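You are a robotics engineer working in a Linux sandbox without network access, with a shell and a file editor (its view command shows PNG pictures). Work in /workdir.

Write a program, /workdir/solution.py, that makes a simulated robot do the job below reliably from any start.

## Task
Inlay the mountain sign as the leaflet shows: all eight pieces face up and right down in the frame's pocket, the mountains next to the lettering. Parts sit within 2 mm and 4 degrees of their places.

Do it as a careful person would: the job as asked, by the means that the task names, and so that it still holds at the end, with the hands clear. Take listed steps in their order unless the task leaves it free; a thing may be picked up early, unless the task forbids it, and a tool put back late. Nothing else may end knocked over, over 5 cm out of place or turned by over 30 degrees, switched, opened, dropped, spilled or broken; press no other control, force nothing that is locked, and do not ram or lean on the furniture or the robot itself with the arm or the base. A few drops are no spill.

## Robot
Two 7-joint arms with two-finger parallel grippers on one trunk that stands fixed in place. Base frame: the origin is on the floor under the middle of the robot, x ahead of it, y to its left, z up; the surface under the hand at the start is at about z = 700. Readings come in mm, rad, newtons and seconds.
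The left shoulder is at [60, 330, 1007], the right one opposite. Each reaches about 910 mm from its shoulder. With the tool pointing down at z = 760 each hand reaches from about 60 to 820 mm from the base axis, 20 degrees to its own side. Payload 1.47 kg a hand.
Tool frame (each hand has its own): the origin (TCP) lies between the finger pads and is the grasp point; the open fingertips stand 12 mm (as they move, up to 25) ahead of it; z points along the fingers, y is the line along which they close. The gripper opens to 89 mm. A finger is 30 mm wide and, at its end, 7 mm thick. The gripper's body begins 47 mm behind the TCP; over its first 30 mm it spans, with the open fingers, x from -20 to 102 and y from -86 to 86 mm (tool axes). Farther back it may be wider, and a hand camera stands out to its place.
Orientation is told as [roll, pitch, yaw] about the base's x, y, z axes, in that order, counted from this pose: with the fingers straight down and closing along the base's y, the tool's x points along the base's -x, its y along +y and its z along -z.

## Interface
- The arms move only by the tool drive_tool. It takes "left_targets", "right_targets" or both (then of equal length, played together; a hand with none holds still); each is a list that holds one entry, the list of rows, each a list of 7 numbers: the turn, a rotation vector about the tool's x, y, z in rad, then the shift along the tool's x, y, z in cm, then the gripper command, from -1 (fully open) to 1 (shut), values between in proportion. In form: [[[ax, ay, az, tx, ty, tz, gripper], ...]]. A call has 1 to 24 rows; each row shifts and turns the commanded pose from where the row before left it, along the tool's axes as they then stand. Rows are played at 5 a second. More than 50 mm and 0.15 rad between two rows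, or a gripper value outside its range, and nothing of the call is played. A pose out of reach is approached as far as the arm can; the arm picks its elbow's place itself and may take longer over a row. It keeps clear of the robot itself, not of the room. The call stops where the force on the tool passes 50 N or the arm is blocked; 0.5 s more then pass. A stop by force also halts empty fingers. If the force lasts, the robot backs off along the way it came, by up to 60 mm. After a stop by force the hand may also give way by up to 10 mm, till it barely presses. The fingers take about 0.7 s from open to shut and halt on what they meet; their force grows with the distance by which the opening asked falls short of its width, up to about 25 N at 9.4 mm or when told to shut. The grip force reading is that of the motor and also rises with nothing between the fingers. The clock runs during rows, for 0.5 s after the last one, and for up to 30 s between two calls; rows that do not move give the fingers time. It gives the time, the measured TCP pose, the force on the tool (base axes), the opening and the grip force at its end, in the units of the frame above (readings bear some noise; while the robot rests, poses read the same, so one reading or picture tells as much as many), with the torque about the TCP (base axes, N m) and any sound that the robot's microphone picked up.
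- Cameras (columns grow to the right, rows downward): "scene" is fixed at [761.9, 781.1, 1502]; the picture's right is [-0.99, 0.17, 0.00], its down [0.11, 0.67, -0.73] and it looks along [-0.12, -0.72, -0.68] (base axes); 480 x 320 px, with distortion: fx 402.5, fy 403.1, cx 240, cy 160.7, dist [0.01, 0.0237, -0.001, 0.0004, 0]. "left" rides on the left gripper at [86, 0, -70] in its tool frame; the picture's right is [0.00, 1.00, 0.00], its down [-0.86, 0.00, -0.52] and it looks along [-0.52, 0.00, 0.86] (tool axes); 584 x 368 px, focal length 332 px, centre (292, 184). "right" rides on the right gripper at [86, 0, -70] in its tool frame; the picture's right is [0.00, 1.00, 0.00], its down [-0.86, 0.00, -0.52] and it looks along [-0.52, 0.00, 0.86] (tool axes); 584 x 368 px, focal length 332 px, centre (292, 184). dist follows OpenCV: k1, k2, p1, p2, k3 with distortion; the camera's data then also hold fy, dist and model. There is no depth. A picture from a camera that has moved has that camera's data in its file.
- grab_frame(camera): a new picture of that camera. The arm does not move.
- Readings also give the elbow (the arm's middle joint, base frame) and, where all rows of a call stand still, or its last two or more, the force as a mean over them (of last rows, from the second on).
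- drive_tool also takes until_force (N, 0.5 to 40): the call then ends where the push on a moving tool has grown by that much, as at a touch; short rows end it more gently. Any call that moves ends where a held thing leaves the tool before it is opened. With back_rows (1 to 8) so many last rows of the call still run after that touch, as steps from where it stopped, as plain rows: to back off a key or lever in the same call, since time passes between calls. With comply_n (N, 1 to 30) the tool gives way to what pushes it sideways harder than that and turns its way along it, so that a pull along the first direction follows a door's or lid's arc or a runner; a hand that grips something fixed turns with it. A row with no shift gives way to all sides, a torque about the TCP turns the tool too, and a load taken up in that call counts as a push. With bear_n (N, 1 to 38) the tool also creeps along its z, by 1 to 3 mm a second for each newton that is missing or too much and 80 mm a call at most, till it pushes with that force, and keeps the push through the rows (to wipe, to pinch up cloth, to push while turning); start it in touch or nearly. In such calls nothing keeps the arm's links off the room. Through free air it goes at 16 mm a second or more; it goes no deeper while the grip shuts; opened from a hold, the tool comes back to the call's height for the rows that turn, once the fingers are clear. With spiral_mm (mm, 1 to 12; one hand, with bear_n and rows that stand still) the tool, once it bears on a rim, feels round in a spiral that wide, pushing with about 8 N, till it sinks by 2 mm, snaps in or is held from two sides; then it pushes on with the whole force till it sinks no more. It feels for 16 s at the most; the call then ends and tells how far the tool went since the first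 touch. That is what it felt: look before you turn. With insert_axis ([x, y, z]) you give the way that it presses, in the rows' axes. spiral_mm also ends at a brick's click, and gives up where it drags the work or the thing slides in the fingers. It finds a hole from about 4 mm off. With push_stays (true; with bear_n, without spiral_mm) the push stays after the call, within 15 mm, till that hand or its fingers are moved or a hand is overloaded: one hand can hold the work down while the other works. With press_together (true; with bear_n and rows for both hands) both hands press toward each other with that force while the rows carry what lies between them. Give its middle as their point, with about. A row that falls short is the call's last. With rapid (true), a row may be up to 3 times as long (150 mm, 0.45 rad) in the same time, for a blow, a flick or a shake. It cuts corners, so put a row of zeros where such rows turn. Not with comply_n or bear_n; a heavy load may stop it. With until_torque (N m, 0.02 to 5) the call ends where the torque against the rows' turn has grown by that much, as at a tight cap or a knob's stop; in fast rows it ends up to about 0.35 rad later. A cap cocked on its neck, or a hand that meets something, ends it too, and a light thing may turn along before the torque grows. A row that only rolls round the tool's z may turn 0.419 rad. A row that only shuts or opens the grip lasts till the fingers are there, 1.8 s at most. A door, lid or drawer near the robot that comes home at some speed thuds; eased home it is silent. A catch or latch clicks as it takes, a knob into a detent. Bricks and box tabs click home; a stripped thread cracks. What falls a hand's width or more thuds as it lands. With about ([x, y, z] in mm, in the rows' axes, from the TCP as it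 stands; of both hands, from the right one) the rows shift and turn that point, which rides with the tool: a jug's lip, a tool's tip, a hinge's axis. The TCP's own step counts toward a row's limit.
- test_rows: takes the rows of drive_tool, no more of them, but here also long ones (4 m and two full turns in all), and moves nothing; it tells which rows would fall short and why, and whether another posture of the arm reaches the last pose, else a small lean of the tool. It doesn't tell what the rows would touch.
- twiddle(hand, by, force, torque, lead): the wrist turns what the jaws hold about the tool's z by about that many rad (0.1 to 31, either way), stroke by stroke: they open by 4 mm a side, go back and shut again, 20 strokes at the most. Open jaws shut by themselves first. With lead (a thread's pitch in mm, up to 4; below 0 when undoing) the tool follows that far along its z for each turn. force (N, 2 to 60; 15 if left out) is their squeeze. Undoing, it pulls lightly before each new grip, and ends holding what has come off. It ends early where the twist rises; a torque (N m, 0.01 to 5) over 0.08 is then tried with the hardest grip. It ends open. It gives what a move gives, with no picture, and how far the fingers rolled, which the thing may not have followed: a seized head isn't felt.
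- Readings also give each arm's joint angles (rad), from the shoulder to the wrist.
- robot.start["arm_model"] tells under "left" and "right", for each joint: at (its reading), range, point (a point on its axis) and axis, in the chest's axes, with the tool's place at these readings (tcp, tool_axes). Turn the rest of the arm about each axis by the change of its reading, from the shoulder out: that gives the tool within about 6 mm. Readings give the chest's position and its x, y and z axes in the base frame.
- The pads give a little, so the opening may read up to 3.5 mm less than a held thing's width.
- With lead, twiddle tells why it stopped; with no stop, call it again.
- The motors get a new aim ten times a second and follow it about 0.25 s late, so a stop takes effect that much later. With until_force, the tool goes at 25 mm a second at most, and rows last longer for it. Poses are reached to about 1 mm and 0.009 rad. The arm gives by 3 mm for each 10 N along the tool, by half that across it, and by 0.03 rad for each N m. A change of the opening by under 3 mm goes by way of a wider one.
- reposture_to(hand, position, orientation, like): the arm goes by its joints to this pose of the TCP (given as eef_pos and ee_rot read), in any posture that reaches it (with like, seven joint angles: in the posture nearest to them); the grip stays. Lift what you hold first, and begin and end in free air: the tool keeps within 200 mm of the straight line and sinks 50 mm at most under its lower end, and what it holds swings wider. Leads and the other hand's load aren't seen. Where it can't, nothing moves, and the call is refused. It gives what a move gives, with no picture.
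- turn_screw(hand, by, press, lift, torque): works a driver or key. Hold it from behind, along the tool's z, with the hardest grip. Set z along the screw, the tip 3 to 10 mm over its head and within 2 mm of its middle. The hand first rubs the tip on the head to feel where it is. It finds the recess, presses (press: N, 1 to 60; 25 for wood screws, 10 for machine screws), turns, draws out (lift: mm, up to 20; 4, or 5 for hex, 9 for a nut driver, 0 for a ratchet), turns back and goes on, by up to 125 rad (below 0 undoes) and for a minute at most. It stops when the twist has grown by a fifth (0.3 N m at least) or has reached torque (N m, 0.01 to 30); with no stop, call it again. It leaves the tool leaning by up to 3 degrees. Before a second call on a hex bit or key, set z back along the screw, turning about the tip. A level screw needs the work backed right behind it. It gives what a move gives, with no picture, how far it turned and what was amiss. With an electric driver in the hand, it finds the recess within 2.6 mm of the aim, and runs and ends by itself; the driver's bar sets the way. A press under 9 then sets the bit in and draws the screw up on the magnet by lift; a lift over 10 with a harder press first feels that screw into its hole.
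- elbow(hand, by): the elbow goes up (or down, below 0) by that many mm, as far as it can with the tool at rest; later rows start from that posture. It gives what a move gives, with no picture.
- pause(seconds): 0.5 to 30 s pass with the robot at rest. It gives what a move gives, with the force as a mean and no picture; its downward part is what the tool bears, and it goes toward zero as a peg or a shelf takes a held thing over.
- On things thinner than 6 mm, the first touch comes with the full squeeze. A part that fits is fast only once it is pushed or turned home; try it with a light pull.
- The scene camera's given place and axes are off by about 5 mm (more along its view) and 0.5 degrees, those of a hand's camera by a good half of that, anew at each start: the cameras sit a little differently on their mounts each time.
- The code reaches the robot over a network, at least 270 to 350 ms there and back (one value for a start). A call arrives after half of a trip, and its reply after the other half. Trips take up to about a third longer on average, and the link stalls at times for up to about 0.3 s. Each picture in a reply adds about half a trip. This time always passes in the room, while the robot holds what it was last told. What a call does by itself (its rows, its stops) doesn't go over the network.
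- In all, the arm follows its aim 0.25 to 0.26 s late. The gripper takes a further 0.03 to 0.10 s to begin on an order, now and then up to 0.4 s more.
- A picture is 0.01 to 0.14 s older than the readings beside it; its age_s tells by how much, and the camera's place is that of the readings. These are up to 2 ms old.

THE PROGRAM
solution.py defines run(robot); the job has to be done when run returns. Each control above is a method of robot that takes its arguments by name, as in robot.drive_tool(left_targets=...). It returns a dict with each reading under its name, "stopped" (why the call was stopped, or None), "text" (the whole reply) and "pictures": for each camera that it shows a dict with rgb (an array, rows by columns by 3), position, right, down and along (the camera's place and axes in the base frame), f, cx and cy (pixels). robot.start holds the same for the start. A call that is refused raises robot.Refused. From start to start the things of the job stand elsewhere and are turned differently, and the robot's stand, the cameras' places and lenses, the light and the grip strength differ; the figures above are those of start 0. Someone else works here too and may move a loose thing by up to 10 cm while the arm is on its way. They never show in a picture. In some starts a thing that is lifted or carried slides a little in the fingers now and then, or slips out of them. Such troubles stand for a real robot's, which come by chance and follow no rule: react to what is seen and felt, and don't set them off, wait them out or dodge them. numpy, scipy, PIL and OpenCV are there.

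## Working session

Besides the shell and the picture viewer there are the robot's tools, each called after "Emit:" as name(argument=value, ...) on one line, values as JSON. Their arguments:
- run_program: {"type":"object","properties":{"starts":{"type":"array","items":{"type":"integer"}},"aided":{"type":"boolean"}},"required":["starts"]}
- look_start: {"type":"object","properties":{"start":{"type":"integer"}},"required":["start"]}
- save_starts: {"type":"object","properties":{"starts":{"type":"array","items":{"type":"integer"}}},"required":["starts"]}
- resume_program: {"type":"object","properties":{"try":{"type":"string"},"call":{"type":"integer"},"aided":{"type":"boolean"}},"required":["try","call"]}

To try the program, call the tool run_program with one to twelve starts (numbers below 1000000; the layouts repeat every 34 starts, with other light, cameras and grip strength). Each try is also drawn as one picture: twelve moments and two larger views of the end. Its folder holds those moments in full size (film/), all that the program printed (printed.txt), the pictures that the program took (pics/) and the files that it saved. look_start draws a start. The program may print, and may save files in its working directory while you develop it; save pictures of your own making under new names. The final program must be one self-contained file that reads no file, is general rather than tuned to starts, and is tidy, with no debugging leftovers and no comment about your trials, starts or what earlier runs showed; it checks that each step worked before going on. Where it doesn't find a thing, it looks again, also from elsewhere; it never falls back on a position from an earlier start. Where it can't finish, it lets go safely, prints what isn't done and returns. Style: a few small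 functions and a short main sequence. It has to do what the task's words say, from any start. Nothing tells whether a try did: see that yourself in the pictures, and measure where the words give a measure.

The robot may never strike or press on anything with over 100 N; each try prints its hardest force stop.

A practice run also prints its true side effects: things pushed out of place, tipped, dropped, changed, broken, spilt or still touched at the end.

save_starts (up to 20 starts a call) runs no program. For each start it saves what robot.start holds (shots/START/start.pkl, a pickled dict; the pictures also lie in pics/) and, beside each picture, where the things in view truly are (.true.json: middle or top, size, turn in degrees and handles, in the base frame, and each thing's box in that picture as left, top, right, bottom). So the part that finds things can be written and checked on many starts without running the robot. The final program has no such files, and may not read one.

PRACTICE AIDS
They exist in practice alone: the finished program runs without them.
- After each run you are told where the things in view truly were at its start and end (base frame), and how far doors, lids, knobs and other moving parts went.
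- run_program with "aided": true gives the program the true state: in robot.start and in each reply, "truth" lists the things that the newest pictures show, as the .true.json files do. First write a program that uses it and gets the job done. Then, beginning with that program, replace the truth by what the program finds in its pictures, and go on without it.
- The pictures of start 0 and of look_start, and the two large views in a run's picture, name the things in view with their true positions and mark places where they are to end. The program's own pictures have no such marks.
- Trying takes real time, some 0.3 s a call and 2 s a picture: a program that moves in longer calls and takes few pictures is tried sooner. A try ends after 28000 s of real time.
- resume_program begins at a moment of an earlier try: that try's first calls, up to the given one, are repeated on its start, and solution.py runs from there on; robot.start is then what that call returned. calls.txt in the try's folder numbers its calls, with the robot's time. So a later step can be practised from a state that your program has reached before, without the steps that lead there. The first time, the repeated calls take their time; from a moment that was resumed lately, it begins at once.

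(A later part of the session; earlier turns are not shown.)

```bash
cd /workdir && cat build.sh && wc -l src/*.py && cat src/a_model.py src/b_vision.py
```

```text
#!/bin/sh
cd /workdir; cat src/[a-f]_*.py dev/logpatch.py > solution.py; python3 -m pyflakes solution.py 2>/dev/null; python3 -c "import ast;ast.parse(open('/workdir/solution.py').read())"
  161 src/a_model.py
  477 src/b_vision.py
  220 src/c_arm.py
  411 src/d_plan.py
  250 src/e_job.py
  302 src/f_work.py
 1821 total
"""Inlay the mountain sign: four mountains, then four sky pieces, left to right.

Lengths are in mm, angles in rad, poses are 4 x 4 matrices. A thing's own axes are those
of the finished sign: x along the lettering, y toward the sky, z up from its underside.
"""
import copy
import itertools

import cv2
import numpy as np
from scipy.ndimage import gaussian_filter1d, map_coordinates
from scipy.spatial import cKDTree
from scipy.spatial.transform import Rotation

TABLE = 700.0
RIM, FLOOR = 21.0, 13.0             # heights of the frame's face and of its pocket's floor
POCKET = (-80.3, -43.3, 80.3, 62.3)
RIDGE = (32, 74, 46, 66, 30)        # the skyline over the pocket's lower edge, strip by strip
STRIP, PICTURE, KERF, BEVEL = 40.0, 105.0, 0.15, 0.8


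class Trouble(Exception):
    """A step did not work out."""


# ---------------------------------------------------------------- poses and shapes

def shift(x=0.0, y=0.0, z=0.0):
    pose = np.eye(4)
    pose[:3, 3] = x, y, z
    return pose


def turn(x=0.0, y=0.0, z=0.0):
    pose = np.eye(4)
    pose[:3, :3] = cv2.Rodrigues(np.array([x, y, z], float))[0]
    return pose


def twist(six):
    return shift(*six[:3]) @ turn(*six[3:])


def inverse(pose):
    return np.linalg.inv(pose)


def apply(pose, points):
    return points @ pose[:3, :3].T + pose[:3, 3]


def apply_each(poses, points):
    return points @ poses[:, :3, :3].transpose(0, 2, 1) + poses[:, None, :3, 3]


def rotvec(pose):
    return Rotation.from_matrix(pose[:3, :3]).as_rotvec()


def unit(v):
    return v / (np.linalg.norm(v, axis=-1, keepdims=True) + 1e-12)


def heading(pose):
    return np.arctan2(pose[1, 0], pose[0, 0])


def slant(pose):
    """Angle between a thing's z axis and the vertical."""
    return np.arccos(np.clip(pose[2, 2], -1, 1))


def apart(a, b):
    """Distance and angle between two poses."""
    between = inverse(a) @ b
    return np.linalg.norm(between[:3, 3]), np.linalg.norm(rotvec(between))


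def rectangle(x0, y0, x1, y1):
    return np.array([(x0, y0), (x1, y0), (x1, y1), (x0, y1)], float)


def at_height(outline, z):
    return np.c_[outline, np.full(len(outline), z)]


def sides(outline):
    """Start, end and outward normal of each side of a counter-clockwise outline."""
    ends = np.roll(outline, -1, axis=0)
    return list(zip(outline, ends, unit((ends - outline)[:, ::-1] * [1, -1])))


def inset(outline, by):
    normals = np.array([n for _, _, n in sides(outline)])
    before = np.roll(normals, 1, axis=0)
    return outline - by * (normals + before) / (1 + (normals * before).sum(1))[:, None]


class Thing:
    """An upright prism of one colour, with the pose at which it was last seen."""

    def __init__(self, name, colour, outline, height, rounding):
        self.name, self.colour, self.outline, self.height = name, colour, outline, height
        self.rounding = rounding
        self.corners = np.r_[at_height(outline, 0), at_height(outline, height)]
        self.pose = None
        self.edges = []                     # start, end and the normals of the two faces
        core, up = sides(inset(outline, rounding)), np.array([0, 0, 1.0])
        for (a, b, n), (_, _, before) in zip(core, core[-1:] + core[:-1]):
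            low, high = at_height([a, b], rounding), at_height([a, b], height - rounding)
            n, before = np.r_[n, 0], np.r_[before, 0]
            self.edges += [(*high, up, n), (*low, -up, n), (low[0], high[0], before, n)]
        self.lips = []                      # the sharp edges round a pocket
        self.peak = None                    # the corner under a snow cap
        xs, ys = (np.arange(lo + 2, hi, 4.0) for lo, hi in zip(outline.min(0), outline.max(0)))
        grid = np.array([p for p in itertools.product(xs, ys)
                         if all((p - a) @ n < 0 for a, _, n in sides(outline))])
        rim = np.concatenate([np.linspace(a, b, int(np.linalg.norm(b - a) / 3))
                              for a, b, _ in sides(outline)])
        self.face = at_height(grid, height)
        self.skin = np.concatenate([self.face] + [at_height(rim, z)
                                                  for z in np.arange(height, 0, -7)])

    def snowy(self, points):
        if self.peak is None:
            return np.zeros(len(points), bool)
        return (np.linalg.norm(points - self.peak, axis=1) < 20) & (points[:, 2] > self.height - 1)


class Frame(Thing):
    def __init__(self):
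        super().__init__("frame", "maple", rectangle(-98, -80, 98, 80), RIM, rounding=2.0)
        up = np.array([0, 0, 1.0])
        self.lips = [(*at_height([a, b], RIM), up, -np.r_[n, 0])
                     for a, b, n in sides(rectangle(*POCKET))]
        sunken = ((self.skin[:, :2] > POCKET[:2]) & (self.skin[:, :2] < POCKET[2:])).all(axis=1)
        self.skin[sunken, 2] = FLOOR


class Piece(Thing):
    def __init__(self, strip, sky):
        left, right = RIDGE[strip:strip + 2]
        if sky:
            shape = [(0, left), (STRIP, right), (STRIP, PICTURE), (0, PICTURE)]
        else:
            shape = [(0, 0), (STRIP, 0), (STRIP, right), (0, left)]
        shape = inset(np.array(shape, float), KERF) + [strip * STRIP - 80, -43]
        moments = cv2.moments(shape.astype(np.float32))
        middle = np.array([moments["m10"], moments["m01"]]) / moments["m00"]
        colour = "blue" if sky else ("brown", "red")[strip % 2]
        name = f"{colour} {'sky' if sky else 'mountain'} piece {strip + 1}"
        super().__init__(name, colour, shape - middle, 18.0 if sky else 24.0, BEVEL)
        self.strip, self.sky = strip, sky
        self.slot = shift(*middle, FLOOR)   # its place in the frame
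        if not sky:
            self.peak = np.r_[max(self.outline, key=lambda p: p[1]), self.height]
        self.shell = np.r_[self.skin, self.face * [1, 1, 0]][::2]
        self.grasp = None                   # the tool's pose in its axes while it is held
        self.pressed = self.inlaid = False


# ---------------------------------------------------------------- seeing

def camera_pose(picture):
    pose = shift(*picture["position"])
    axes = np.array([picture["right"], picture["down"], picture["along"]]).T
    pose[:3, :3] = Rotation.from_matrix(axes).as_matrix()
    return pose


def table_white(rgb):
    """The colour of the bright, neutral part of a picture."""
    top = rgb.max(2).astype(float)
    neutral = top - rgb.min(2) < 0.2 * top
    return np.median(rgb[neutral & (top >= np.percentile(top[neutral], 60))], axis=0)


def colour_masks(rgb, white):
    r, g, b = np.moveaxis((cv2.GaussianBlur(rgb, (0, 0), 0.7) + 3) / white, 2, 0)
    warm, yellow, bright = np.log(r / g), np.log(g / b), np.maximum(r, b)
    masks = {
        "blue": ((warm + yellow < -0.36) & (bright > 0.2)) | ((yellow > 0.65) & (warm < 0.4)),
        "red": warm > 0.56,
        "brown": (warm - 0.6 * yellow > 0.09) & (warm > 0.16) & (warm < 0.56) & (bright < 0.9),
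        "maple": (warm + yellow > 0.15) & (yellow > 0.06) & (yellow < 0.45)
                 & (warm - 0.6 * yellow < 0.09) & (bright > 0.4),
    }
    return {name: mask.astype(np.float32) for name, mask in masks.items()}


def sample(image, pixels):
    return map_coordinates(image, [pixels[..., 1], pixels[..., 0]], order=1, mode="nearest")


class Relief:
    """The heights of the table and of flat things on it, drawn a little lean in 1 mm cells."""
    CORNER = np.array([0, -800])

    def __init__(self, things, level):
        self.things = things
        heights = np.full((1600, 1200), level, np.float32)
        for thing in things:
            tops = [(thing.outline, thing.height)] + [(rectangle(*POCKET), FLOOR)] * bool(thing.lips)
            for outline, z in tops if slant(thing.pose) < 0.1 else []:
                top = apply(thing.pose, at_height(outline, z))
                cv2.fillConvexPoly(heights, np.round(top[:, :2] - self.CORNER).astype(np.int32), top[:, 2].min())
        heights = cv2.morphologyEx(heights, cv2.MORPH_CLOSE, np.ones((3, 3), np.uint8))
        self.heights = cv2.erode(heights, np.ones((5, 5), np.uint8))

    def depth(self, points):
        """How far points lie under the surface."""
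        x, y = np.moveaxis(np.round(points[..., :2] - self.CORNER).astype(int), -1, 0)
        return self.heights[y.clip(0, 1599), x.clip(0, 1199)] - points[..., 2]

    def covers(self, points, eye):
        sight = unit(eye - points)
        return np.any([self.depth(points + way * sight) > 1.5 for way in (2, 7, 13, 21, 32)], axis=0)


class View:
    """A picture from a hand camera, with the pose that the hand had."""

    def __init__(self, arm, picture):
        self.arm = arm
        self.rgb = picture["rgb"].astype(np.float32)
        self.hand = camera_pose(picture) @ inverse(arm.given_mount)
        self.hand[:3, 3] = arm.read("eef_pos")      # the place that the moves are counted from
        self.focal = picture["f"]
        self.centre = np.array([picture["cx"], picture["cy"]]) - 0.5
        self.size = np.array(self.rgb.shape[1::-1])
        self.masks = colour_masks(self.rgb, arm.white)
        self.relief = None
        self.hidden = np.zeros(self.rgb.shape[:2], np.uint8)
        for box, side in itertools.product(hand_boxes(arm.read("finger_gap"))[:3], (1, -1)):
            self.hide(self.hand, np.array(list(itertools.product(*box.T))) * [1, side, 1], 1)

    def hide(self, pose, corners, margin):
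        hull = cv2.convexHull(np.round(self.project(pose, corners)).astype(np.int32))
        cv2.fillConvexPoly(self.hidden, hull, 1)
        cv2.polylines(self.hidden, [hull], True, 1, 2 * margin)

    def behind(self, things):
        """The same view without the parts that these things cover."""
        view = copy.copy(self)
        view.hidden = self.hidden.copy()
        for thing in things:
            view.hide(thing.pose, thing.corners, 4)
        return view

    def among(self, relief):
        """The same view without the points that lie behind this relief."""
        view = copy.copy(self)
        view.relief = relief
        return view

    @property
    def camera(self):
        return self.hand @ self.arm.mount

    def pixels(self, seen):
        """Pixels of points given in the camera's axes."""
        return seen[:, :2] / np.maximum(seen[:, 2:], 5) * self.focal + self.centre

    def project(self, pose, points):
        return self.pixels(apply(inverse(self.camera) @ pose, points))

    def rays(self, pixels):
        return np.c_[(pixels - self.centre) / self.focal, np.ones(len(pixels))]

    def point_at(self, pixel, z):
        """Where a pixel's ray comes down to a height, or None."""
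        camera = self.camera
        ray = camera[:3, :3] @ self.rays(np.array([pixel]))[0]
        return camera[:3, 3] + ray * (z - camera[2, 3]) / ray[2] if ray[2] < -0.2 else None

    def shows(self, pixels, margin=0):
        inside = ((pixels >= margin) & (pixels <= self.size - 1 - margin)).all(axis=-1)
        return inside & (sample(self.hidden, pixels) == 0)


def edge_points(thing, pose, view, inner):
    """Points on a thing's outline in a view, and on its inner edges if asked.

    Returns them with their edges' directions and the normals away from the thing's colour.
    """
    eye = (inverse(pose) @ view.camera)[:3, 3]
    found = []
    for edges, is_lip in ((thing.edges, False), (thing.lips if inner else [], True)):
        for a, b, one, other in edges:
            sight, along = unit(eye - (a + b) / 2), unit(b - a)
            least, most = sorted([one @ sight, other @ sight])
            out = unit(np.cross(along, sight))
            out *= np.sign(out @ (one + other if least <= 0 else other))
            if most < 0.05:
                continue
            if is_lip:
                offset = 0
            elif least <= 0:
                offset = thing.rounding * out
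            elif inner and least > 0.12 and not thing.lips:
                offset = thing.rounding * unit(one + other)
            else:
                continue
            length = np.linalg.norm(np.diff(view.project(pose, np.array([a, b])), axis=0))
            steps = np.linspace(0, 1, int(np.clip(length / 8, 2, 24)) + 2)[1:-1, None]
            points = a + steps * (b - a) + offset
            found += [(p, along, out) for p in points[~thing.snowy(points)]]
    found = np.array(found).reshape(-1, 3, 3)
    if view.relief:
        found = found[~view.relief.covers(apply(pose, found[:, 0]), view.camera[:3, 3])]
    return np.moveaxis(found[view.shows(view.project(pose, found[:, 0]), 5)], 1, 0)


def match_edges(thing, pose, view, reach):
    """Look across each edge for its place in the picture: by colour if far, by contrast if near.

    Returns the matched points, their pixels and normals, and how many points were looked for.
    """
    near = reach < 5
    points, along, out = edge_points(thing, pose, view, near)
    pixels = view.project(pose, points)
    tangent = unit(view.project(pose, points + along) - pixels)
    normal = tangent[:, ::-1] * [1, -1]
    normal *= np.sign(((view.project(pose, points + out) - pixels) * normal).sum(1))[:, None]
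    offsets = np.arange(-reach - 3, reach + 3.1, 0.5)
    grid = (pixels[:, None, None] + offsets[:, None, None] * normal[:, None, None]
            + np.arange(-3, 4, 1.5)[:, None] * tangent[:, None, None])
    if near:
        rgb = np.stack([sample(view.rgb[..., c], grid).mean(2) for c in range(3)], axis=-1)
        energy = gaussian_filter1d(np.square(np.gradient(rgb, axis=1)).sum(2), 1.6, axis=1)
        strength = np.sqrt(energy[:, 6:-6]) / 2
    else:
        own = sample(view.masks[thing.colour], grid).mean(2)
        strength = own[:, 3:-9] + own[:, 1:-11] - own[:, 9:-3] - own[:, 11:-1]
    offsets, index = offsets[6:-6], np.arange(len(points))
    best = (strength * (1 - 0.3 * (offsets / reach) ** 2)).argmax(1).clip(1, len(offsets) - 2)
    low, peak, high = (strength[index, best + k] for k in (-1, 0, 1))
    fine = (0.5 * (low - high) / np.minimum(low - 2 * peak + high, -1e-6)).clip(-1, 1)
    matched = pixels + normal * (offsets[best] + 0.5 * fine)[:, None]
    return points[peak > 1], matched[peak > 1], normal[peak > 1], len(points)


def solve(residuals, x, spread, scale):
    """Robust Gauss-Newton steps from x, held back by the spread expected of each unknown."""
    stiffness = np.diag(1 / np.square(spread))
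    for softness in (4, 2, 1, 1):
        now = residuals(x)
        slope = np.array([residuals(x + 1e-4 * e) - now for e in np.eye(len(x))]).T / 1e-4
        weight = 1 / (1 + (now / (scale * softness)) ** 2) ** 2 / (2 * scale) ** 2
        x = x - np.linalg.solve((slope.T * weight) @ slope + stiffness,
< truncated lines 361-374 >
... too if asked.

    The spreads count along the given axes, which ride with the thing. Returns the pose and
    the share of the edge points that lie within so many pixels of an edge in the pictures.
    """
    arm, spread = views[0].arm, np.r_[spread, MOUNT] if mount else spread
    x = np.zeros(len(spread))

    def place(x):
        if mount:
            arm.mount = arm.given_mount @ twist(x[6:])
        return start @ axes @ twist(x[:6]) @ inverse(axes)

    def residuals(x):
        pose = place(x)
        return np.concatenate([((view.project(pose, points) - pixels) * normal).sum(1)
                               for view, (points, pixels, normal, _) in zip(views, matches)])

    for reach in reaches:
        matches = [match_edges(thing, place(x), view, reach) for view in views]
        x = solve(residuals, x, spread, reach / 4)
    return place(x), (np.abs(residuals(x)) < within).sum() / max(12, sum(m[3] for m in matches))


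def stencil(thing, pose, view):
    """Weights that add up a colour mask to 1 where the thing lies so, and their corner pixel."""
    hull = cv2.convexHull(view.project(pose, thing.corners).astype(np.float32))[:, 0]
    border = max(2, int(0.1 * np.sqrt(cv2.contourArea(hull))))
    corner = np.floor(hull.min(0)).astype(int) - border
    body = np.zeros((np.ceil(hull.max(0)).astype(int) - corner + border + 1)[::-1], np.uint8)
    cv2.fillConvexPoly(body, np.round((hull - corner) * 8).astype(np.int32), 1, shift=3)
    ring = cv2.dilate(body, np.ones((2 * border + 1,) * 2, np.uint8)) - body
    if isinstance(thing, Frame):
        pocket = view.project(pose, at_height(rectangle(*POCKET), RIM))
        cv2.fillConvexPoly(body, np.round(pocket - corner).astype(np.int32), 0)
    elif thing.peak is not None:
        snow = view.project(pose, np.r_[thing.face[thing.snowy(thing.face)], [thing.peak]])
        cv2.fillConvexPoly(body, cv2.convexHull(np.round(snow - corner).astype(np.int32)), 0)
    return (body / body.sum() - ring / ring.sum()).astype(np.float32), corner


def window(image, corner, size):
    """A part of an image, filled up with zeros beyond its borders."""
    move = np.array([[1, 0, -corner[0]], [0, 1, -corner[1]]], float)
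    return cv2.warpAffine(image, move, tuple(int(n) for n in size), flags=cv2.INTER_NEAREST)


def likeness(thing, pose, view):
    """How well the patch of the thing's colour has its outline: 1 at best."""
    middle = apply(inverse(view.camera) @ pose, np.zeros((1, 3)))
    if middle[0, 2] < 60 or np.abs(view.pixels(middle) - view.centre).max() > view.centre[0]:
        return 0.0
    weights, corner = stencil(thing, pose, view)
    return float((window(view.masks[thing.colour], corner, weights.shape[::-1]) * weights).sum())


def candidates(thing, view, z):
    """Rough poses of a thing lying flat, the best few for each patch of its colour."""
    mask = view.masks[thing.colour]
    patches = cv2.morphologyEx(mask, cv2.MORPH_OPEN, np.ones((5, 5), np.uint8)).astype(np.uint8)
    _, _, stats, middles = cv2.connectedComponentsWithStats(patches)
    for (x, y, w, h, area), middle in zip(stats[1:], middles[1:]):
        spot = view.point_at(middle, z + thing.height / 2)
        if spot is None or np.hypot(*spot[:2]) > 1100:
            continue
        place = shift(spot[0], spot[1], z)
        expected = (stencil(thing, place, view)[0] > 0).sum()
        if not 0.4 * expected < area < 5 * expected:
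            continue
        found = []
        for yaw in np.radians(np.arange(0, 360, 10)):
            weights, corner = stencil(thing, place @ turn(z=yaw), view)
            slack = np.array([w, h]) // 2
            scores = cv2.matchTemplate(window(mask, corner - slack, weights.shape[::-1] + 2 * slack),
                                       weights, cv2.TM_CCORR)
            _, score, _, where = cv2.minMaxLoc(scores)
            spot = view.point_at(middle + where - slack, z + thing.height / 2)
            if spot is not None and score > 0.45:
                found.append((score, shift(spot[0], spot[1], z) @ turn(z=yaw)))
        kept = []
        for _, pose in sorted(found, key=lambda f: -f[0]):
            if len(kept) < 3 and all(apart(pose, k)[0] > 20 or apart(pose, k)[1] > 0.5 for k in kept):
                kept.append(pose)
        yield from kept


def painted(thing, pose, view):
    """Whether the frame's lettering or a mountain's snow shows where it belongs."""
    if isinstance(thing, Frame):
        strip = np.mgrid[-67:-55:1.0, -70:70:1.0][::-1].reshape(2, -1).T
        grey = sample(view.rgb[..., 1], view.project(pose, at_height(strip, RIM))).reshape(12, -1)
        return np.median(np.abs(grey[:, 4:] - grey[:, :-4]).mean(0)) > 0.06 * grey.mean()
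    if thing.peak is None:
        return True
    grey = sample(view.rgb[..., 1], view.project(pose, thing.face))
    snow = np.linalg.norm(thing.face - thing.peak, axis=1) < 13
    own = sample(view.masks[thing.colour], view.project(pose, thing.face[snow]))
    return own.mean() < 0.5 and np.median(grey[snow]) > 1.6 * np.median(grey[~snow])


def quality(thing, pose, views, support):
    """How sure a fit is, from 0 to 1."""
    if not any(painted(thing, pose, view) for view in views):
        return 0.0
    return (support + np.mean([likeness(thing, pose, view) for view in views])) / 2


def sightings(thing, views, z, spread=LEVEL, guesses=()):
    """Fitted poses at which the views may show a thing, each with its quality, the best first."""
    found = []
    for view in views:
        for pose in [*guesses, *candidates(thing, view, z)]:
            if any(apart(pose, p)[0] < 8 and apart(pose, p)[1] < 0.2 for _, p in found):
                continue
            pose, _ = fit(thing, pose, [view], reaches=(12, 6))
            shown = [v for v in views if v is view or v.shows(v.project(pose, thing.face)).all()]
            pose, support = fit(thing, pose, shown, spread, reaches=(6, 3, 2))
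            found.append((quality(thing, pose, shown, support), pose))
    return sorted(found, key=lambda f: -f[0])


class Evidence:
    """What a view says for or against many poses of a piece at once."""

    def __init__(self, view, piece):
        self.view, self.piece = view, piece
        own = view.masks[piece.colour]
        self.own = cv2.morphologyEx(own, cv2.MORPH_CLOSE, np.ones((9, 9), np.uint8))
        alike = [thing for thing in view.relief.things if thing.colour == piece.colour]
        self.unexplained = cv2.morphologyEx(own * (1 - view.behind(alike).hidden), cv2.MORPH_OPEN,
                                            np.ones((3, 3), np.uint8))
        grey = cv2.GaussianBlur(np.log(view.rgb + 20) * 60 - 150, (0, 0), 0.7).clip(0, 255)
        edges = cv2.Canny(grey.astype(np.uint8), 8, 16, L2gradient=True) > 0
        dx, dy = (cv2.Sobel(grey, -1, *order) for order in ((1, 0), (0, 1)))
        across = np.arctan2(2 * (dx * dy).sum(2), (dx ** 2 - dy ** 2).sum(2))
        self.distance = np.array([
            cv2.distanceTransform(np.uint8(~edges | (np.cos(across - k * np.pi / 6) < 0.85)), cv2.DIST_L2, 3)
            for k in range(12)])

    def look_up(self, image, pixels, *layer):
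        column, row = np.moveaxis(np.round(pixels).clip(0, self.view.size - 1).astype(int), -1, 0)
        return image[(*layer, row, column)]

    def project(self, points):
        return self.view.project(np.eye(4), points.reshape(-1, 3)).reshape(*points.shape[:-1], 2)

    def covered(self, points):
        return ((self.look_up(self.view.hidden, self.project(points)) > 0)
                | self.view.relief.covers(points, self.view.camera[:3, 3]))

    def score(self, poses, blur):
        """High where the edges lie on edges, the piece's colour is inside and none is left outside."""
        piece, eye = self.piece, self.view.camera[:3, 3]
        a, b, one, other = np.moveaxis(np.array(piece.edges), 1, 0)
        sight = np.einsum("nji,nj->ni", poses[:, :3, :3], eye - poses[:, :3, 3])[:, None] - a
        facing = ((sight * one).sum(2) > 0) | ((sight * other).sum(2) > 0)
        start, end = apply_each(poses, a), apply_each(poses, b)
        way = self.project(end) - self.project(start)
        layer = np.round(np.arctan2(-way[..., 0], way[..., 1]) * 12 / np.pi).astype(int) % 12
        points = start + np.linspace(0.1, 0.9, 5)[:, None, None, None] * (end - start)
        weight = facing * np.linalg.norm(way, axis=2) * ~self.covered(points) / 5
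        near = np.exp(-self.look_up(self.distance, self.project(points), layer) / blur)
        middle = piece.corners.mean(0)
        inner = apply_each(poses, middle + 0.75 * (piece.corners - middle))
        outer = apply_each(poses, middle + 1.3 * (np.r_[piece.corners, (a + b) / 2] - middle))
        return ((near * weight).sum((0, 2)) / (weight.sum((0, 2)) + 40)
                + 0.5 * np.maximum(self.look_up(self.own, self.project(inner)), self.covered(inner)).mean(1)
                - 0.3 * self.look_up(self.unexplained, self.project(outer)).mean(1))

    def gain(self, pose):
        """The share of the piece's outline that is filled with colour that nothing else explains."""
        hull = np.zeros(self.own.shape, np.uint8)
        corners = np.round(self.view.project(pose, self.piece.corners)).astype(np.int32)
        cv2.fillConvexPoly(hull, cv2.convexHull(corners), 1)
        return (self.unexplained * hull).sum() / max(1, hull.sum())


def locate(piece, views, spot, level, guesses):
    """The pose of a piece that lies anyhow near a spot, and how well it fits the views."""
    random, relief = np.random.default_rng(0), views[0].relief
    evidence, middle = [Evidence(view, piece) for view in views], shift(z=piece.height / 2)
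    grid = np.mgrid[-130:130:4, -130:130:4, 8:62:4].reshape(3, -1).T + [*spot, level]
    votes = [np.where(e.view.shows(pixels), 2 * e.look_up(e.own, pixels) + e.look_up(e.unexplained, pixels) - 2, 0)
             for e in evidence for pixels in [e.project(grid)]]
    grid = grid[(np.sum(votes, axis=0) >= 2) & (relief.depth(grid) < -6)]

    def scattered(count, distance, angles):
        poses = np.tile(np.eye(4), (count, 1, 1))
        poses[:, :3, :3] = Rotation.from_rotvec(random.normal(size=(count, 3)) * angles).as_matrix()
        poses[:, :3, 3] = random.normal(size=(count, 3)) * distance
        return poses

    def scores(poses, blur):
        sunk = relief.depth(apply_each(poses, piece.shell[::5])).max(1)
        return (np.mean([e.score(poses, blur) for e in evidence], axis=0)
                - np.maximum(np.maximum(sunk - blur, -sunk - 3 * blur), 0) / 30)

    def search(tilt):
        poses = scattered(6000, 0, [0, 0, 9]) @ scattered(6000, 2, [0.25, 0.25, 0]) @ tilt(6000)
        poses[:, :3, 3] += random.choice(grid, len(poses))
        poses = poses[np.argsort(-scores(poses @ inverse(middle), 6))[:60]]
        for size in np.geomspace(4, 0.6, 14):
            tried = poses @ scattered(20 * len(poses), size, size / 25).reshape(20, -1, 4, 4)
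            tried[0] = poses
            merit = scores(tried.reshape(-1, 4, 4) @ inverse(middle), 1 + size).reshape(20, -1)
            order = np.argsort(-merit.max(0))[:int(0.85 * len(poses)) + 1]
            poses = tried[merit.argmax(0)[order], order]
        return list(poses[:2] @ inverse(middle))

    def ranked(pose, spread, bonus=0.0):
        pose, support = fit(piece, pose, views, spread, (4, 3, 2))
        gain = np.mean([e.gain(pose) for e in evidence])
        return support + scores(pose[None], 1.5)[0] + gain + bonus, support, pose

    upright, over = np.eye(4), turn(x=np.pi)
    standing = np.array([turn(-np.pi / 2 * y, np.pi / 2 * x) for _, _, (x, y) in sides(piece.outline)])
    tilts = [lambda n: upright, lambda n: upright, lambda n: over, lambda n: random.choice(standing, n),
             lambda n: scattered(n, 0, 3)]
    loose = [ranked(pose, FREE) for tilt in tilts * (len(grid) >= 10) for pose in search(tilt)]
    floors = [shift(*pose[:2, 3], z) @ turn(z=heading(pose)) for _, _, pose in loose
              for z in (level, level + FLOOR) if slant(pose) < 0.15 and abs(pose[2, 3] - z) < 5]
    found = loose + [ranked(pose, FLAT, bonus=0.2) for pose in guesses + floors]
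    for r in sorted(found, key=lambda r: -r[0])[:4]: log("    rank", *r)
    return max(found, key=lambda f: f[0], default=(0, 0, None))


def detail(view, coarse):
    """A view's brightness without what is coarser than so many pixels."""
    grey = 330 * np.sqrt(view.rgb.mean(2) / float(view.arm.white.mean()))
    return cv2.GaussianBlur(grey, (0, 0), 0.8) - cv2.GaussianBlur(grey, (0, 0), coarse)


def edge_image(image, least=15):
    return cv2.Canny((128 + image / 2).clip(0, 255).astype(np.uint8), least, 1.5 * least, L2gradient=True)


def stereo(first, others):
    """Points on sharp edges, in the first camera's axes, from a sweep over depths."""
    def near_edges(image):
        return cv2.blur(image, (7, 7))[rows, columns]

    lens = np.array([[first.focal, 0, first.centre[0]], [0, first.focal, first.centre[1]], [0, 0, 1]])
    own = detail(first, 3)
    sharp = edge_image(detail(first, 30)) & cv2.dilate(edge_image(own), np.ones((2, 2), np.uint8))
    rows, columns = np.nonzero(sharp * (1 - cv2.dilate(first.hidden, np.ones((15, 15), np.uint8))))
    nearness = np.linspace(1 / 900, 1 / 170, 240)
    scores = np.ones((len(others), len(nearness), len(rows)), np.float32)
    for view, score in zip(others, scores):
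        between, image = inverse(view.camera) @ first.camera, detail(view, 3)
        for k, near in enumerate(nearness):
            warp = lens @ (between[:3, :3] + np.outer(between[:3, 3], [0, 0, near])) @ inverse(lens)
            seen = cv2.warpPerspective(image, warp, own.shape[::-1],
                                       flags=cv2.INTER_LINEAR | cv2.WARP_INVERSE_MAP)
            score[k] = 2 * near_edges(seen * own) / (near_edges(seen ** 2 + own ** 2) + 1)
    worst, scores = scores.min(0), scores.mean(0)
    best, index = scores.argmax(0).clip(1, len(nearness) - 2), np.arange(len(rows))
    low, peak, high = (scores[best + k, index] for k in (-1, 0, 1))
    rival = np.where(np.abs(np.arange(len(nearness))[:, None] - best) > 4, worst, -1).max(0)
    fine = (0.5 * (low - high) / np.minimum(low - 2 * peak + high, -1e-6)).clip(-1, 1)
    depth = 1 / (nearness[best] + fine * (nearness[1] - nearness[0]))
    sure = worst[best, index] > np.maximum(0.72, rival + 0.1)
    points = (first.rays(np.c_[columns, rows]) * depth[:, None])[sure]
    return points[cKDTree(points).query_ball_point(points, 8, return_length=True) >= 5]


def witnessed(points, views):
    """For each point, how many of the views show its place, and how many show an edge there."""
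    counts = np.zeros((len(points), 2))
    for view in views:
        pixels = view.project(np.eye(4), points)
        distance = cv2.distanceTransform(255 - edge_image(detail(view, 30), 10), cv2.DIST_L2, 3)
        counts += view.shows(pixels, 5)[:, None] * np.c_[np.ones(len(points)), sample(distance, pixels) < 3]
    return counts
```

```bash
cd /workdir && sed -n 195,222p src/b_vision.py; cat src/c_arm.py
```

```text
LEVEL = np.array([30, 30, 2, 1e-5, 1e-5, 0.5])         # may also lie higher or lower
SETTLED = np.array([30, 30, 0.1, 1e-5, 1e-5, 0.5])
FREE = np.array([30, 30, 20, 0.4, 0.4, 0.5])
MOUNT = np.array([3, 3, 3, 0.007, 0.007, 0.007])


def fit(thing, start, views, spread=FLAT, reaches=(12, 6, 3, 2), mount=False, axes=np.eye(4),
        within=0.8):
    """Fit a thing's edges to the views, with the camera's mount too if asked.

    The spreads count along the given axes, which ride with the thing. Returns the pose and
    the share of the edge points that lie within so many pixels of an edge in the pictures.
    """
    arm, spread = views[0].arm, np.r_[spread, MOUNT] if mount else spread
    x = np.zeros(len(spread))

    def place(x):
        if mount:
            arm.mount = arm.given_mount @ twist(x[6:])
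        return start @ axes @ twist(x[:6]) @ inverse(axes)

    def residuals(x):
        pose = place(x)
        return np.concatenate([((view.project(pose, points) - pixels) * normal).sum(1)
                               for view, (points, pixels, normal, _) in zip(views, matches)])

    for reach in reaches:
        matches = [match_edges(thing, place(x), view, reach) for view in views]
# ---------------------------------------------------------------- the arms

UPPER_ARM, FOREARM, FOREARM_KINK, WRIST_OFFSET, TOOL_LENGTH = 297.7, 351.2, 0.222, 76.0, 246.6
EASY_STRETCH, FULL_STRETCH, ROLL_LIMIT = 630.0, 642.0, 2.75
OPEN, SHUT = 89.0, 0.0
YAW_STEP = np.radians(0.5)          # the arm takes its aim in such steps, and in whole mm
TOUCH = 4.0                         # newtons
HIGH = 1030.0                       # the hands pass over everything at this height


def tool(azimuth, lean=0.0):
    """Fingers down, the camera looking along the azimuth, the tips swung that way by lean."""
    return turn(z=azimuth) @ turn(y=-lean) @ np.diag([-1.0, 1, -1, 1])


def fingertip(gap):
    """How far the fingertips stand ahead of the TCP: they move on arcs."""
    return np.sqrt(55 ** 2 - (gap / 2 - 9) ** 2) - 29.3


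def hand_boxes(gap):
    """Boxes round the hand and its finger at y > 0, as lower and upper corners in tool axes."""
    tip, inner = fingertip(gap), gap / 2
    return np.array([[(-15, inner, tip - 17), (15, inner + 7.5, tip)],
                     [(-16, inner, tip - 45), (16, inner + 14, tip - 17)],
                     [(-20, 0, tip - 110), (20, inner + 38, tip - 45)],
                     [(20, -20, -115), (103, 20, -47)],
                     [(-42, -55, -150), (42, 55, -77)],
                     [(-48, -48, -290), (48, 48, -150)]])


def box_distance(boxes, points):
    """Distances to the nearest box. The last two, the gripper's body and the wrist, are round."""
    radii = np.r_[np.zeros(len(boxes) - 2), 25, 48][:, None]
    beyond = np.maximum(boxes[:, None, 0] - points, points - boxes[:, None, 1])
    flat = beyond[..., :2] + radii[..., None]
    across = np.linalg.norm(np.maximum(flat, 0), axis=2) + np.minimum(flat.max(2), 0) - radii
    outside = np.hypot(np.maximum(across, 0), np.maximum(beyond[..., 2], 0))
    return (outside + np.minimum(np.maximum(across, beyond[..., 2]), 0)).min(0)


def glide(start, end, laps=0, step=40.0):
    """Poses on a straight line, eased in and out, with so many extra turns about the tool."""
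    axis = np.cross(start[:3, 2], end[:3, 2])
    swing = unit(axis) * np.arctan2(np.linalg.norm(axis), start[:3, 2] @ end[:3, 2])
    spin = heading(inverse(turn(*swing) @ start) @ end) + 2 * np.pi * laps
    way = end[:3, 3] - start[:3, 3]
    rows = max(np.linalg.norm(way) / step, np.hypot(spin, np.linalg.norm(swing)) / 0.14)
    shares = np.ones(max(1, int(np.ceil(rows))))
    shares = np.r_[0.5, shares, 0.5] if rows > 1 else shares
    poses = []
    for share in np.cumsum(shares) / shares.sum():
        pose = turn(*swing * share) @ start @ turn(z=spin * share)
        pose[:3, 3] = start[:3, 3] + way * share
        poses.append(pose)
    return poses


class Arm:
    def __init__(self, robot, side):
        self.robot, self.side = robot, side
        self.reading = robot.start
        self.gap = OPEN                     # the opening last asked for
        self.shoulder = (np.array(robot.start["chest position"])
                         + robot.start["arm_model"][side]["point"][0])
        picture = robot.start["pictures"][side]
        self.white = table_white(picture["rgb"])
        self.given_mount = inverse(self.pose) @ camera_pose(picture)
        self.mount = self.given_mount       # refined by calibrate()
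        self.calibrated = False
        self.load = None                    # the piece in the fingers

    def read(self, name):
        return self.reading[f"{self.side}_{name}"]

    @property
    def pose(self):
        pose = shift(*self.read("eef_pos"))
        pose[:3, :3] = Rotation.from_euler("xyz", self.read("ee_rot")).as_matrix()
        return pose @ tool(0)

    @property
    def roll(self):
        """The last joint's angle about the tool's z."""
        return self.read("joint angles")[6] * (1 if self.side == "right" else -1)

    @property
    def slump(self):
        """How far the arm's posture is from the one that is planned with, told by the last joint."""
        return abs(self.roll - self.posture(self.pose)[1])

    @property
    def twisted(self):
        """Whether the shoulder or the wrist is turning over."""
        angles = self.read("joint angles")
        return abs(angles[2]) > 1.2 or angles[5] < 0.15 or self.slump > 0.6

    @property
    def holding(self):
        return self.gap == SHUT and self.read("finger_gap") > 10

    @property
    def lowest(self):
        """The height of the fingertips' lowest corner."""
        tip = fingertip(self.read("finger_gap"))
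        return apply(self.pose, np.array([(-15, 0, tip), (15, 0, tip)]))[:, 2].min()

    def posture(self, pose):
        """Stretch from shoulder to wrist, last joint's angle, wrist and forearm, elbow up."""
        x, _, z, tcp = pose[:3].T
        flange = tcp - TOOL_LENGTH * z
        forearm = unit(flange - self.shoulder)
        for _ in range(3):
            outward = unit(forearm - (forearm @ z) * z)
            wrist = flange - WRIST_OFFSET * outward
            stretch = np.linalg.norm(wrist - self.shoulder)
            line = (wrist - self.shoulder) / stretch
            cosine = (stretch ** 2 + FOREARM ** 2 - UPPER_ARM ** 2) / (2 * stretch * FOREARM)
            bend = np.arccos(min(cosine, 1)) + FOREARM_KINK
            forearm = line * np.cos(bend) - unit([0, 0, 1] - line * line[2]) * np.sin(bend)
        return stretch, np.arctan2(-outward @ pose[:3, 1], outward @ x), wrist, forearm

    def reaches(self, pose, limit=EASY_STRETCH):
        stretch, roll, _, forearm = self.posture(pose)
        parts = apply(pose, np.array([(0, 0, 0), (100, 0, -80), (0, 0, -TOOL_LENGTH)]))
        return (260 < stretch < limit and abs(roll) < ROLL_LIMIT and forearm @ pose[:3, 2] < 0.93
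                and parts[:, 0].min() > self.shoulder[0] + 140)

    def line(self, start, roll, end, step=40.0):
        """A glide that turns the way the last joint allows, and that joint's angle at its end."""
        rolls = np.unwrap([roll] + [self.posture(p)[1] for p in [start] + glide(start, end)])
        final = self.posture(end)[1]
        return glide(start, end, round((final - rolls[-1]) / (2 * np.pi)), step), final

    def rows(self, poses):
        grip = 1 - 2 * self.gap / OPEN
        steps = [inverse(a) @ b for a, b in zip([self.pose] + poses, poses)]
        return [[*map(float, rotvec(s)), *map(float, s[:3, 3] / 10), float(grip)] for s in steps]

    def can_follow(self, legs):
        """Ask the robot whether it gets through these paths, one after the other."""
        each = 24 // len(legs)
        poses = [leg[k] for leg in legs
                 for k in np.unique(np.linspace(-1, len(leg) - 1, each + 1)[1:].clip(0).astype(int))]
        reply = self.robot.test_rows(**{f"{self.side}_targets": [self.rows(poses)]})
        return "short" not in reply["text"]

    def drive(self, poses, rest=0, **options):
        """Go through the poses. Returns why the robot stopped early, or None."""
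        rows = self.rows(poses + poses[-1:] * rest)
        for first in range(0, len(rows), 24):
            targets = {f"{self.side}_targets": [rows[first:first + 24]]}
            self.reading = self.robot.drive_tool(**targets, **options)
            if self.load and ("left the tool" in (self.reading["stopped"] or "") or not self.holding):
                self.load.pose = self.pose @ inverse(self.load.grasp)
                self.load.pose[2, 3] = TABLE
                name, self.load = self.load.name, None
                raise Trouble(f"the {name} slipped out of the fingers")
            if self.reading["stopped"]:
                break
        return self.reading["stopped"]

    def follow(self, poses, **options):
        """Go through free air."""
        start = self.pose
        stopped = self.drive(poses, rest=2, **options)
        if stopped and options:
            passed = np.argmin([np.dot(apart(self.pose, pose), (1, 200)) for pose in poses])
            self.drive(glide(self.pose, ([start, start] + poses)[passed]))
        if stopped or apart(self.pose, poses[-1])[0] > 10 or apart(self.pose, poses[-1])[1] > 0.08:
            raise Trouble(stopped or f"the {self.side} arm fell short")

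    def raise_elbow(self):
        if self.slump > 0.2:
            self.reading = self.robot.elbow(hand=self.side, by=200)

    def unwind(self, pose):
        """Go by the joints to a pose with the fingers down just ahead of the shoulder."""
        roll = self.posture(pose)[1] * (1 if self.side == "right" else -1)
        self.reading = self.robot.reposture_to(
            hand=self.side, position=pose[:3, 3].tolist(), like=[0, -0.8, 0, 2.5, 0, 1.5, float(roll)],
            orientation=[0, 0, float(heading(pose @ tool(0)))])

    def move(self, pose, step=15.0):
        self.follow(glide(self.pose, pose, step=step))

    def feel(self, pose, force, step=4.0):
        """Go slowly toward a pose and stop at a touch. Returns whether something stopped it."""
        return bool(self.drive(glide(self.pose, pose, step=step), until_force=force))

    def settle(self, pose):
        """Bring what is under the fingertips as near as the arm's whole steps allow."""
        below = np.array([0, 0, 35.0])
        for _ in range(3):
            now = self.pose
            yaw = YAW_STEP * np.round(0.85 * heading(pose @ inverse(now)) / YAW_STEP)
            now[:3, :3] = turn(z=yaw)[:3, :3] @ now[:3, :3]
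            step = np.round((apply(pose, below) - apply(now, below)) * [0.85, 0.85, 0.75])
            if not (yaw or step.any()):
                break
            self.drive([shift(*step) @ now])

    def grip(self, gap):
        self.gap, self.load = gap, None
        self.drive([self.pose], rest=1)

    def close_on(self, width):
        """Grip something so wide, hard only once the fingers feel it. Returns whether they hold it."""
        for gap in (width - 2, width - 6):
            self.grip(gap)
            log("  gentle", self.read("finger_gap") - gap, self.read("grip_force"))
            if self.read("finger_gap") > gap + 1:
                self.grip(SHUT)
                return -5 < self.read("finger_gap") - width < 3
        return False

    def look(self):
        return View(self, self.robot.grab_frame(camera=self.side)["pictures"][self.side])
```

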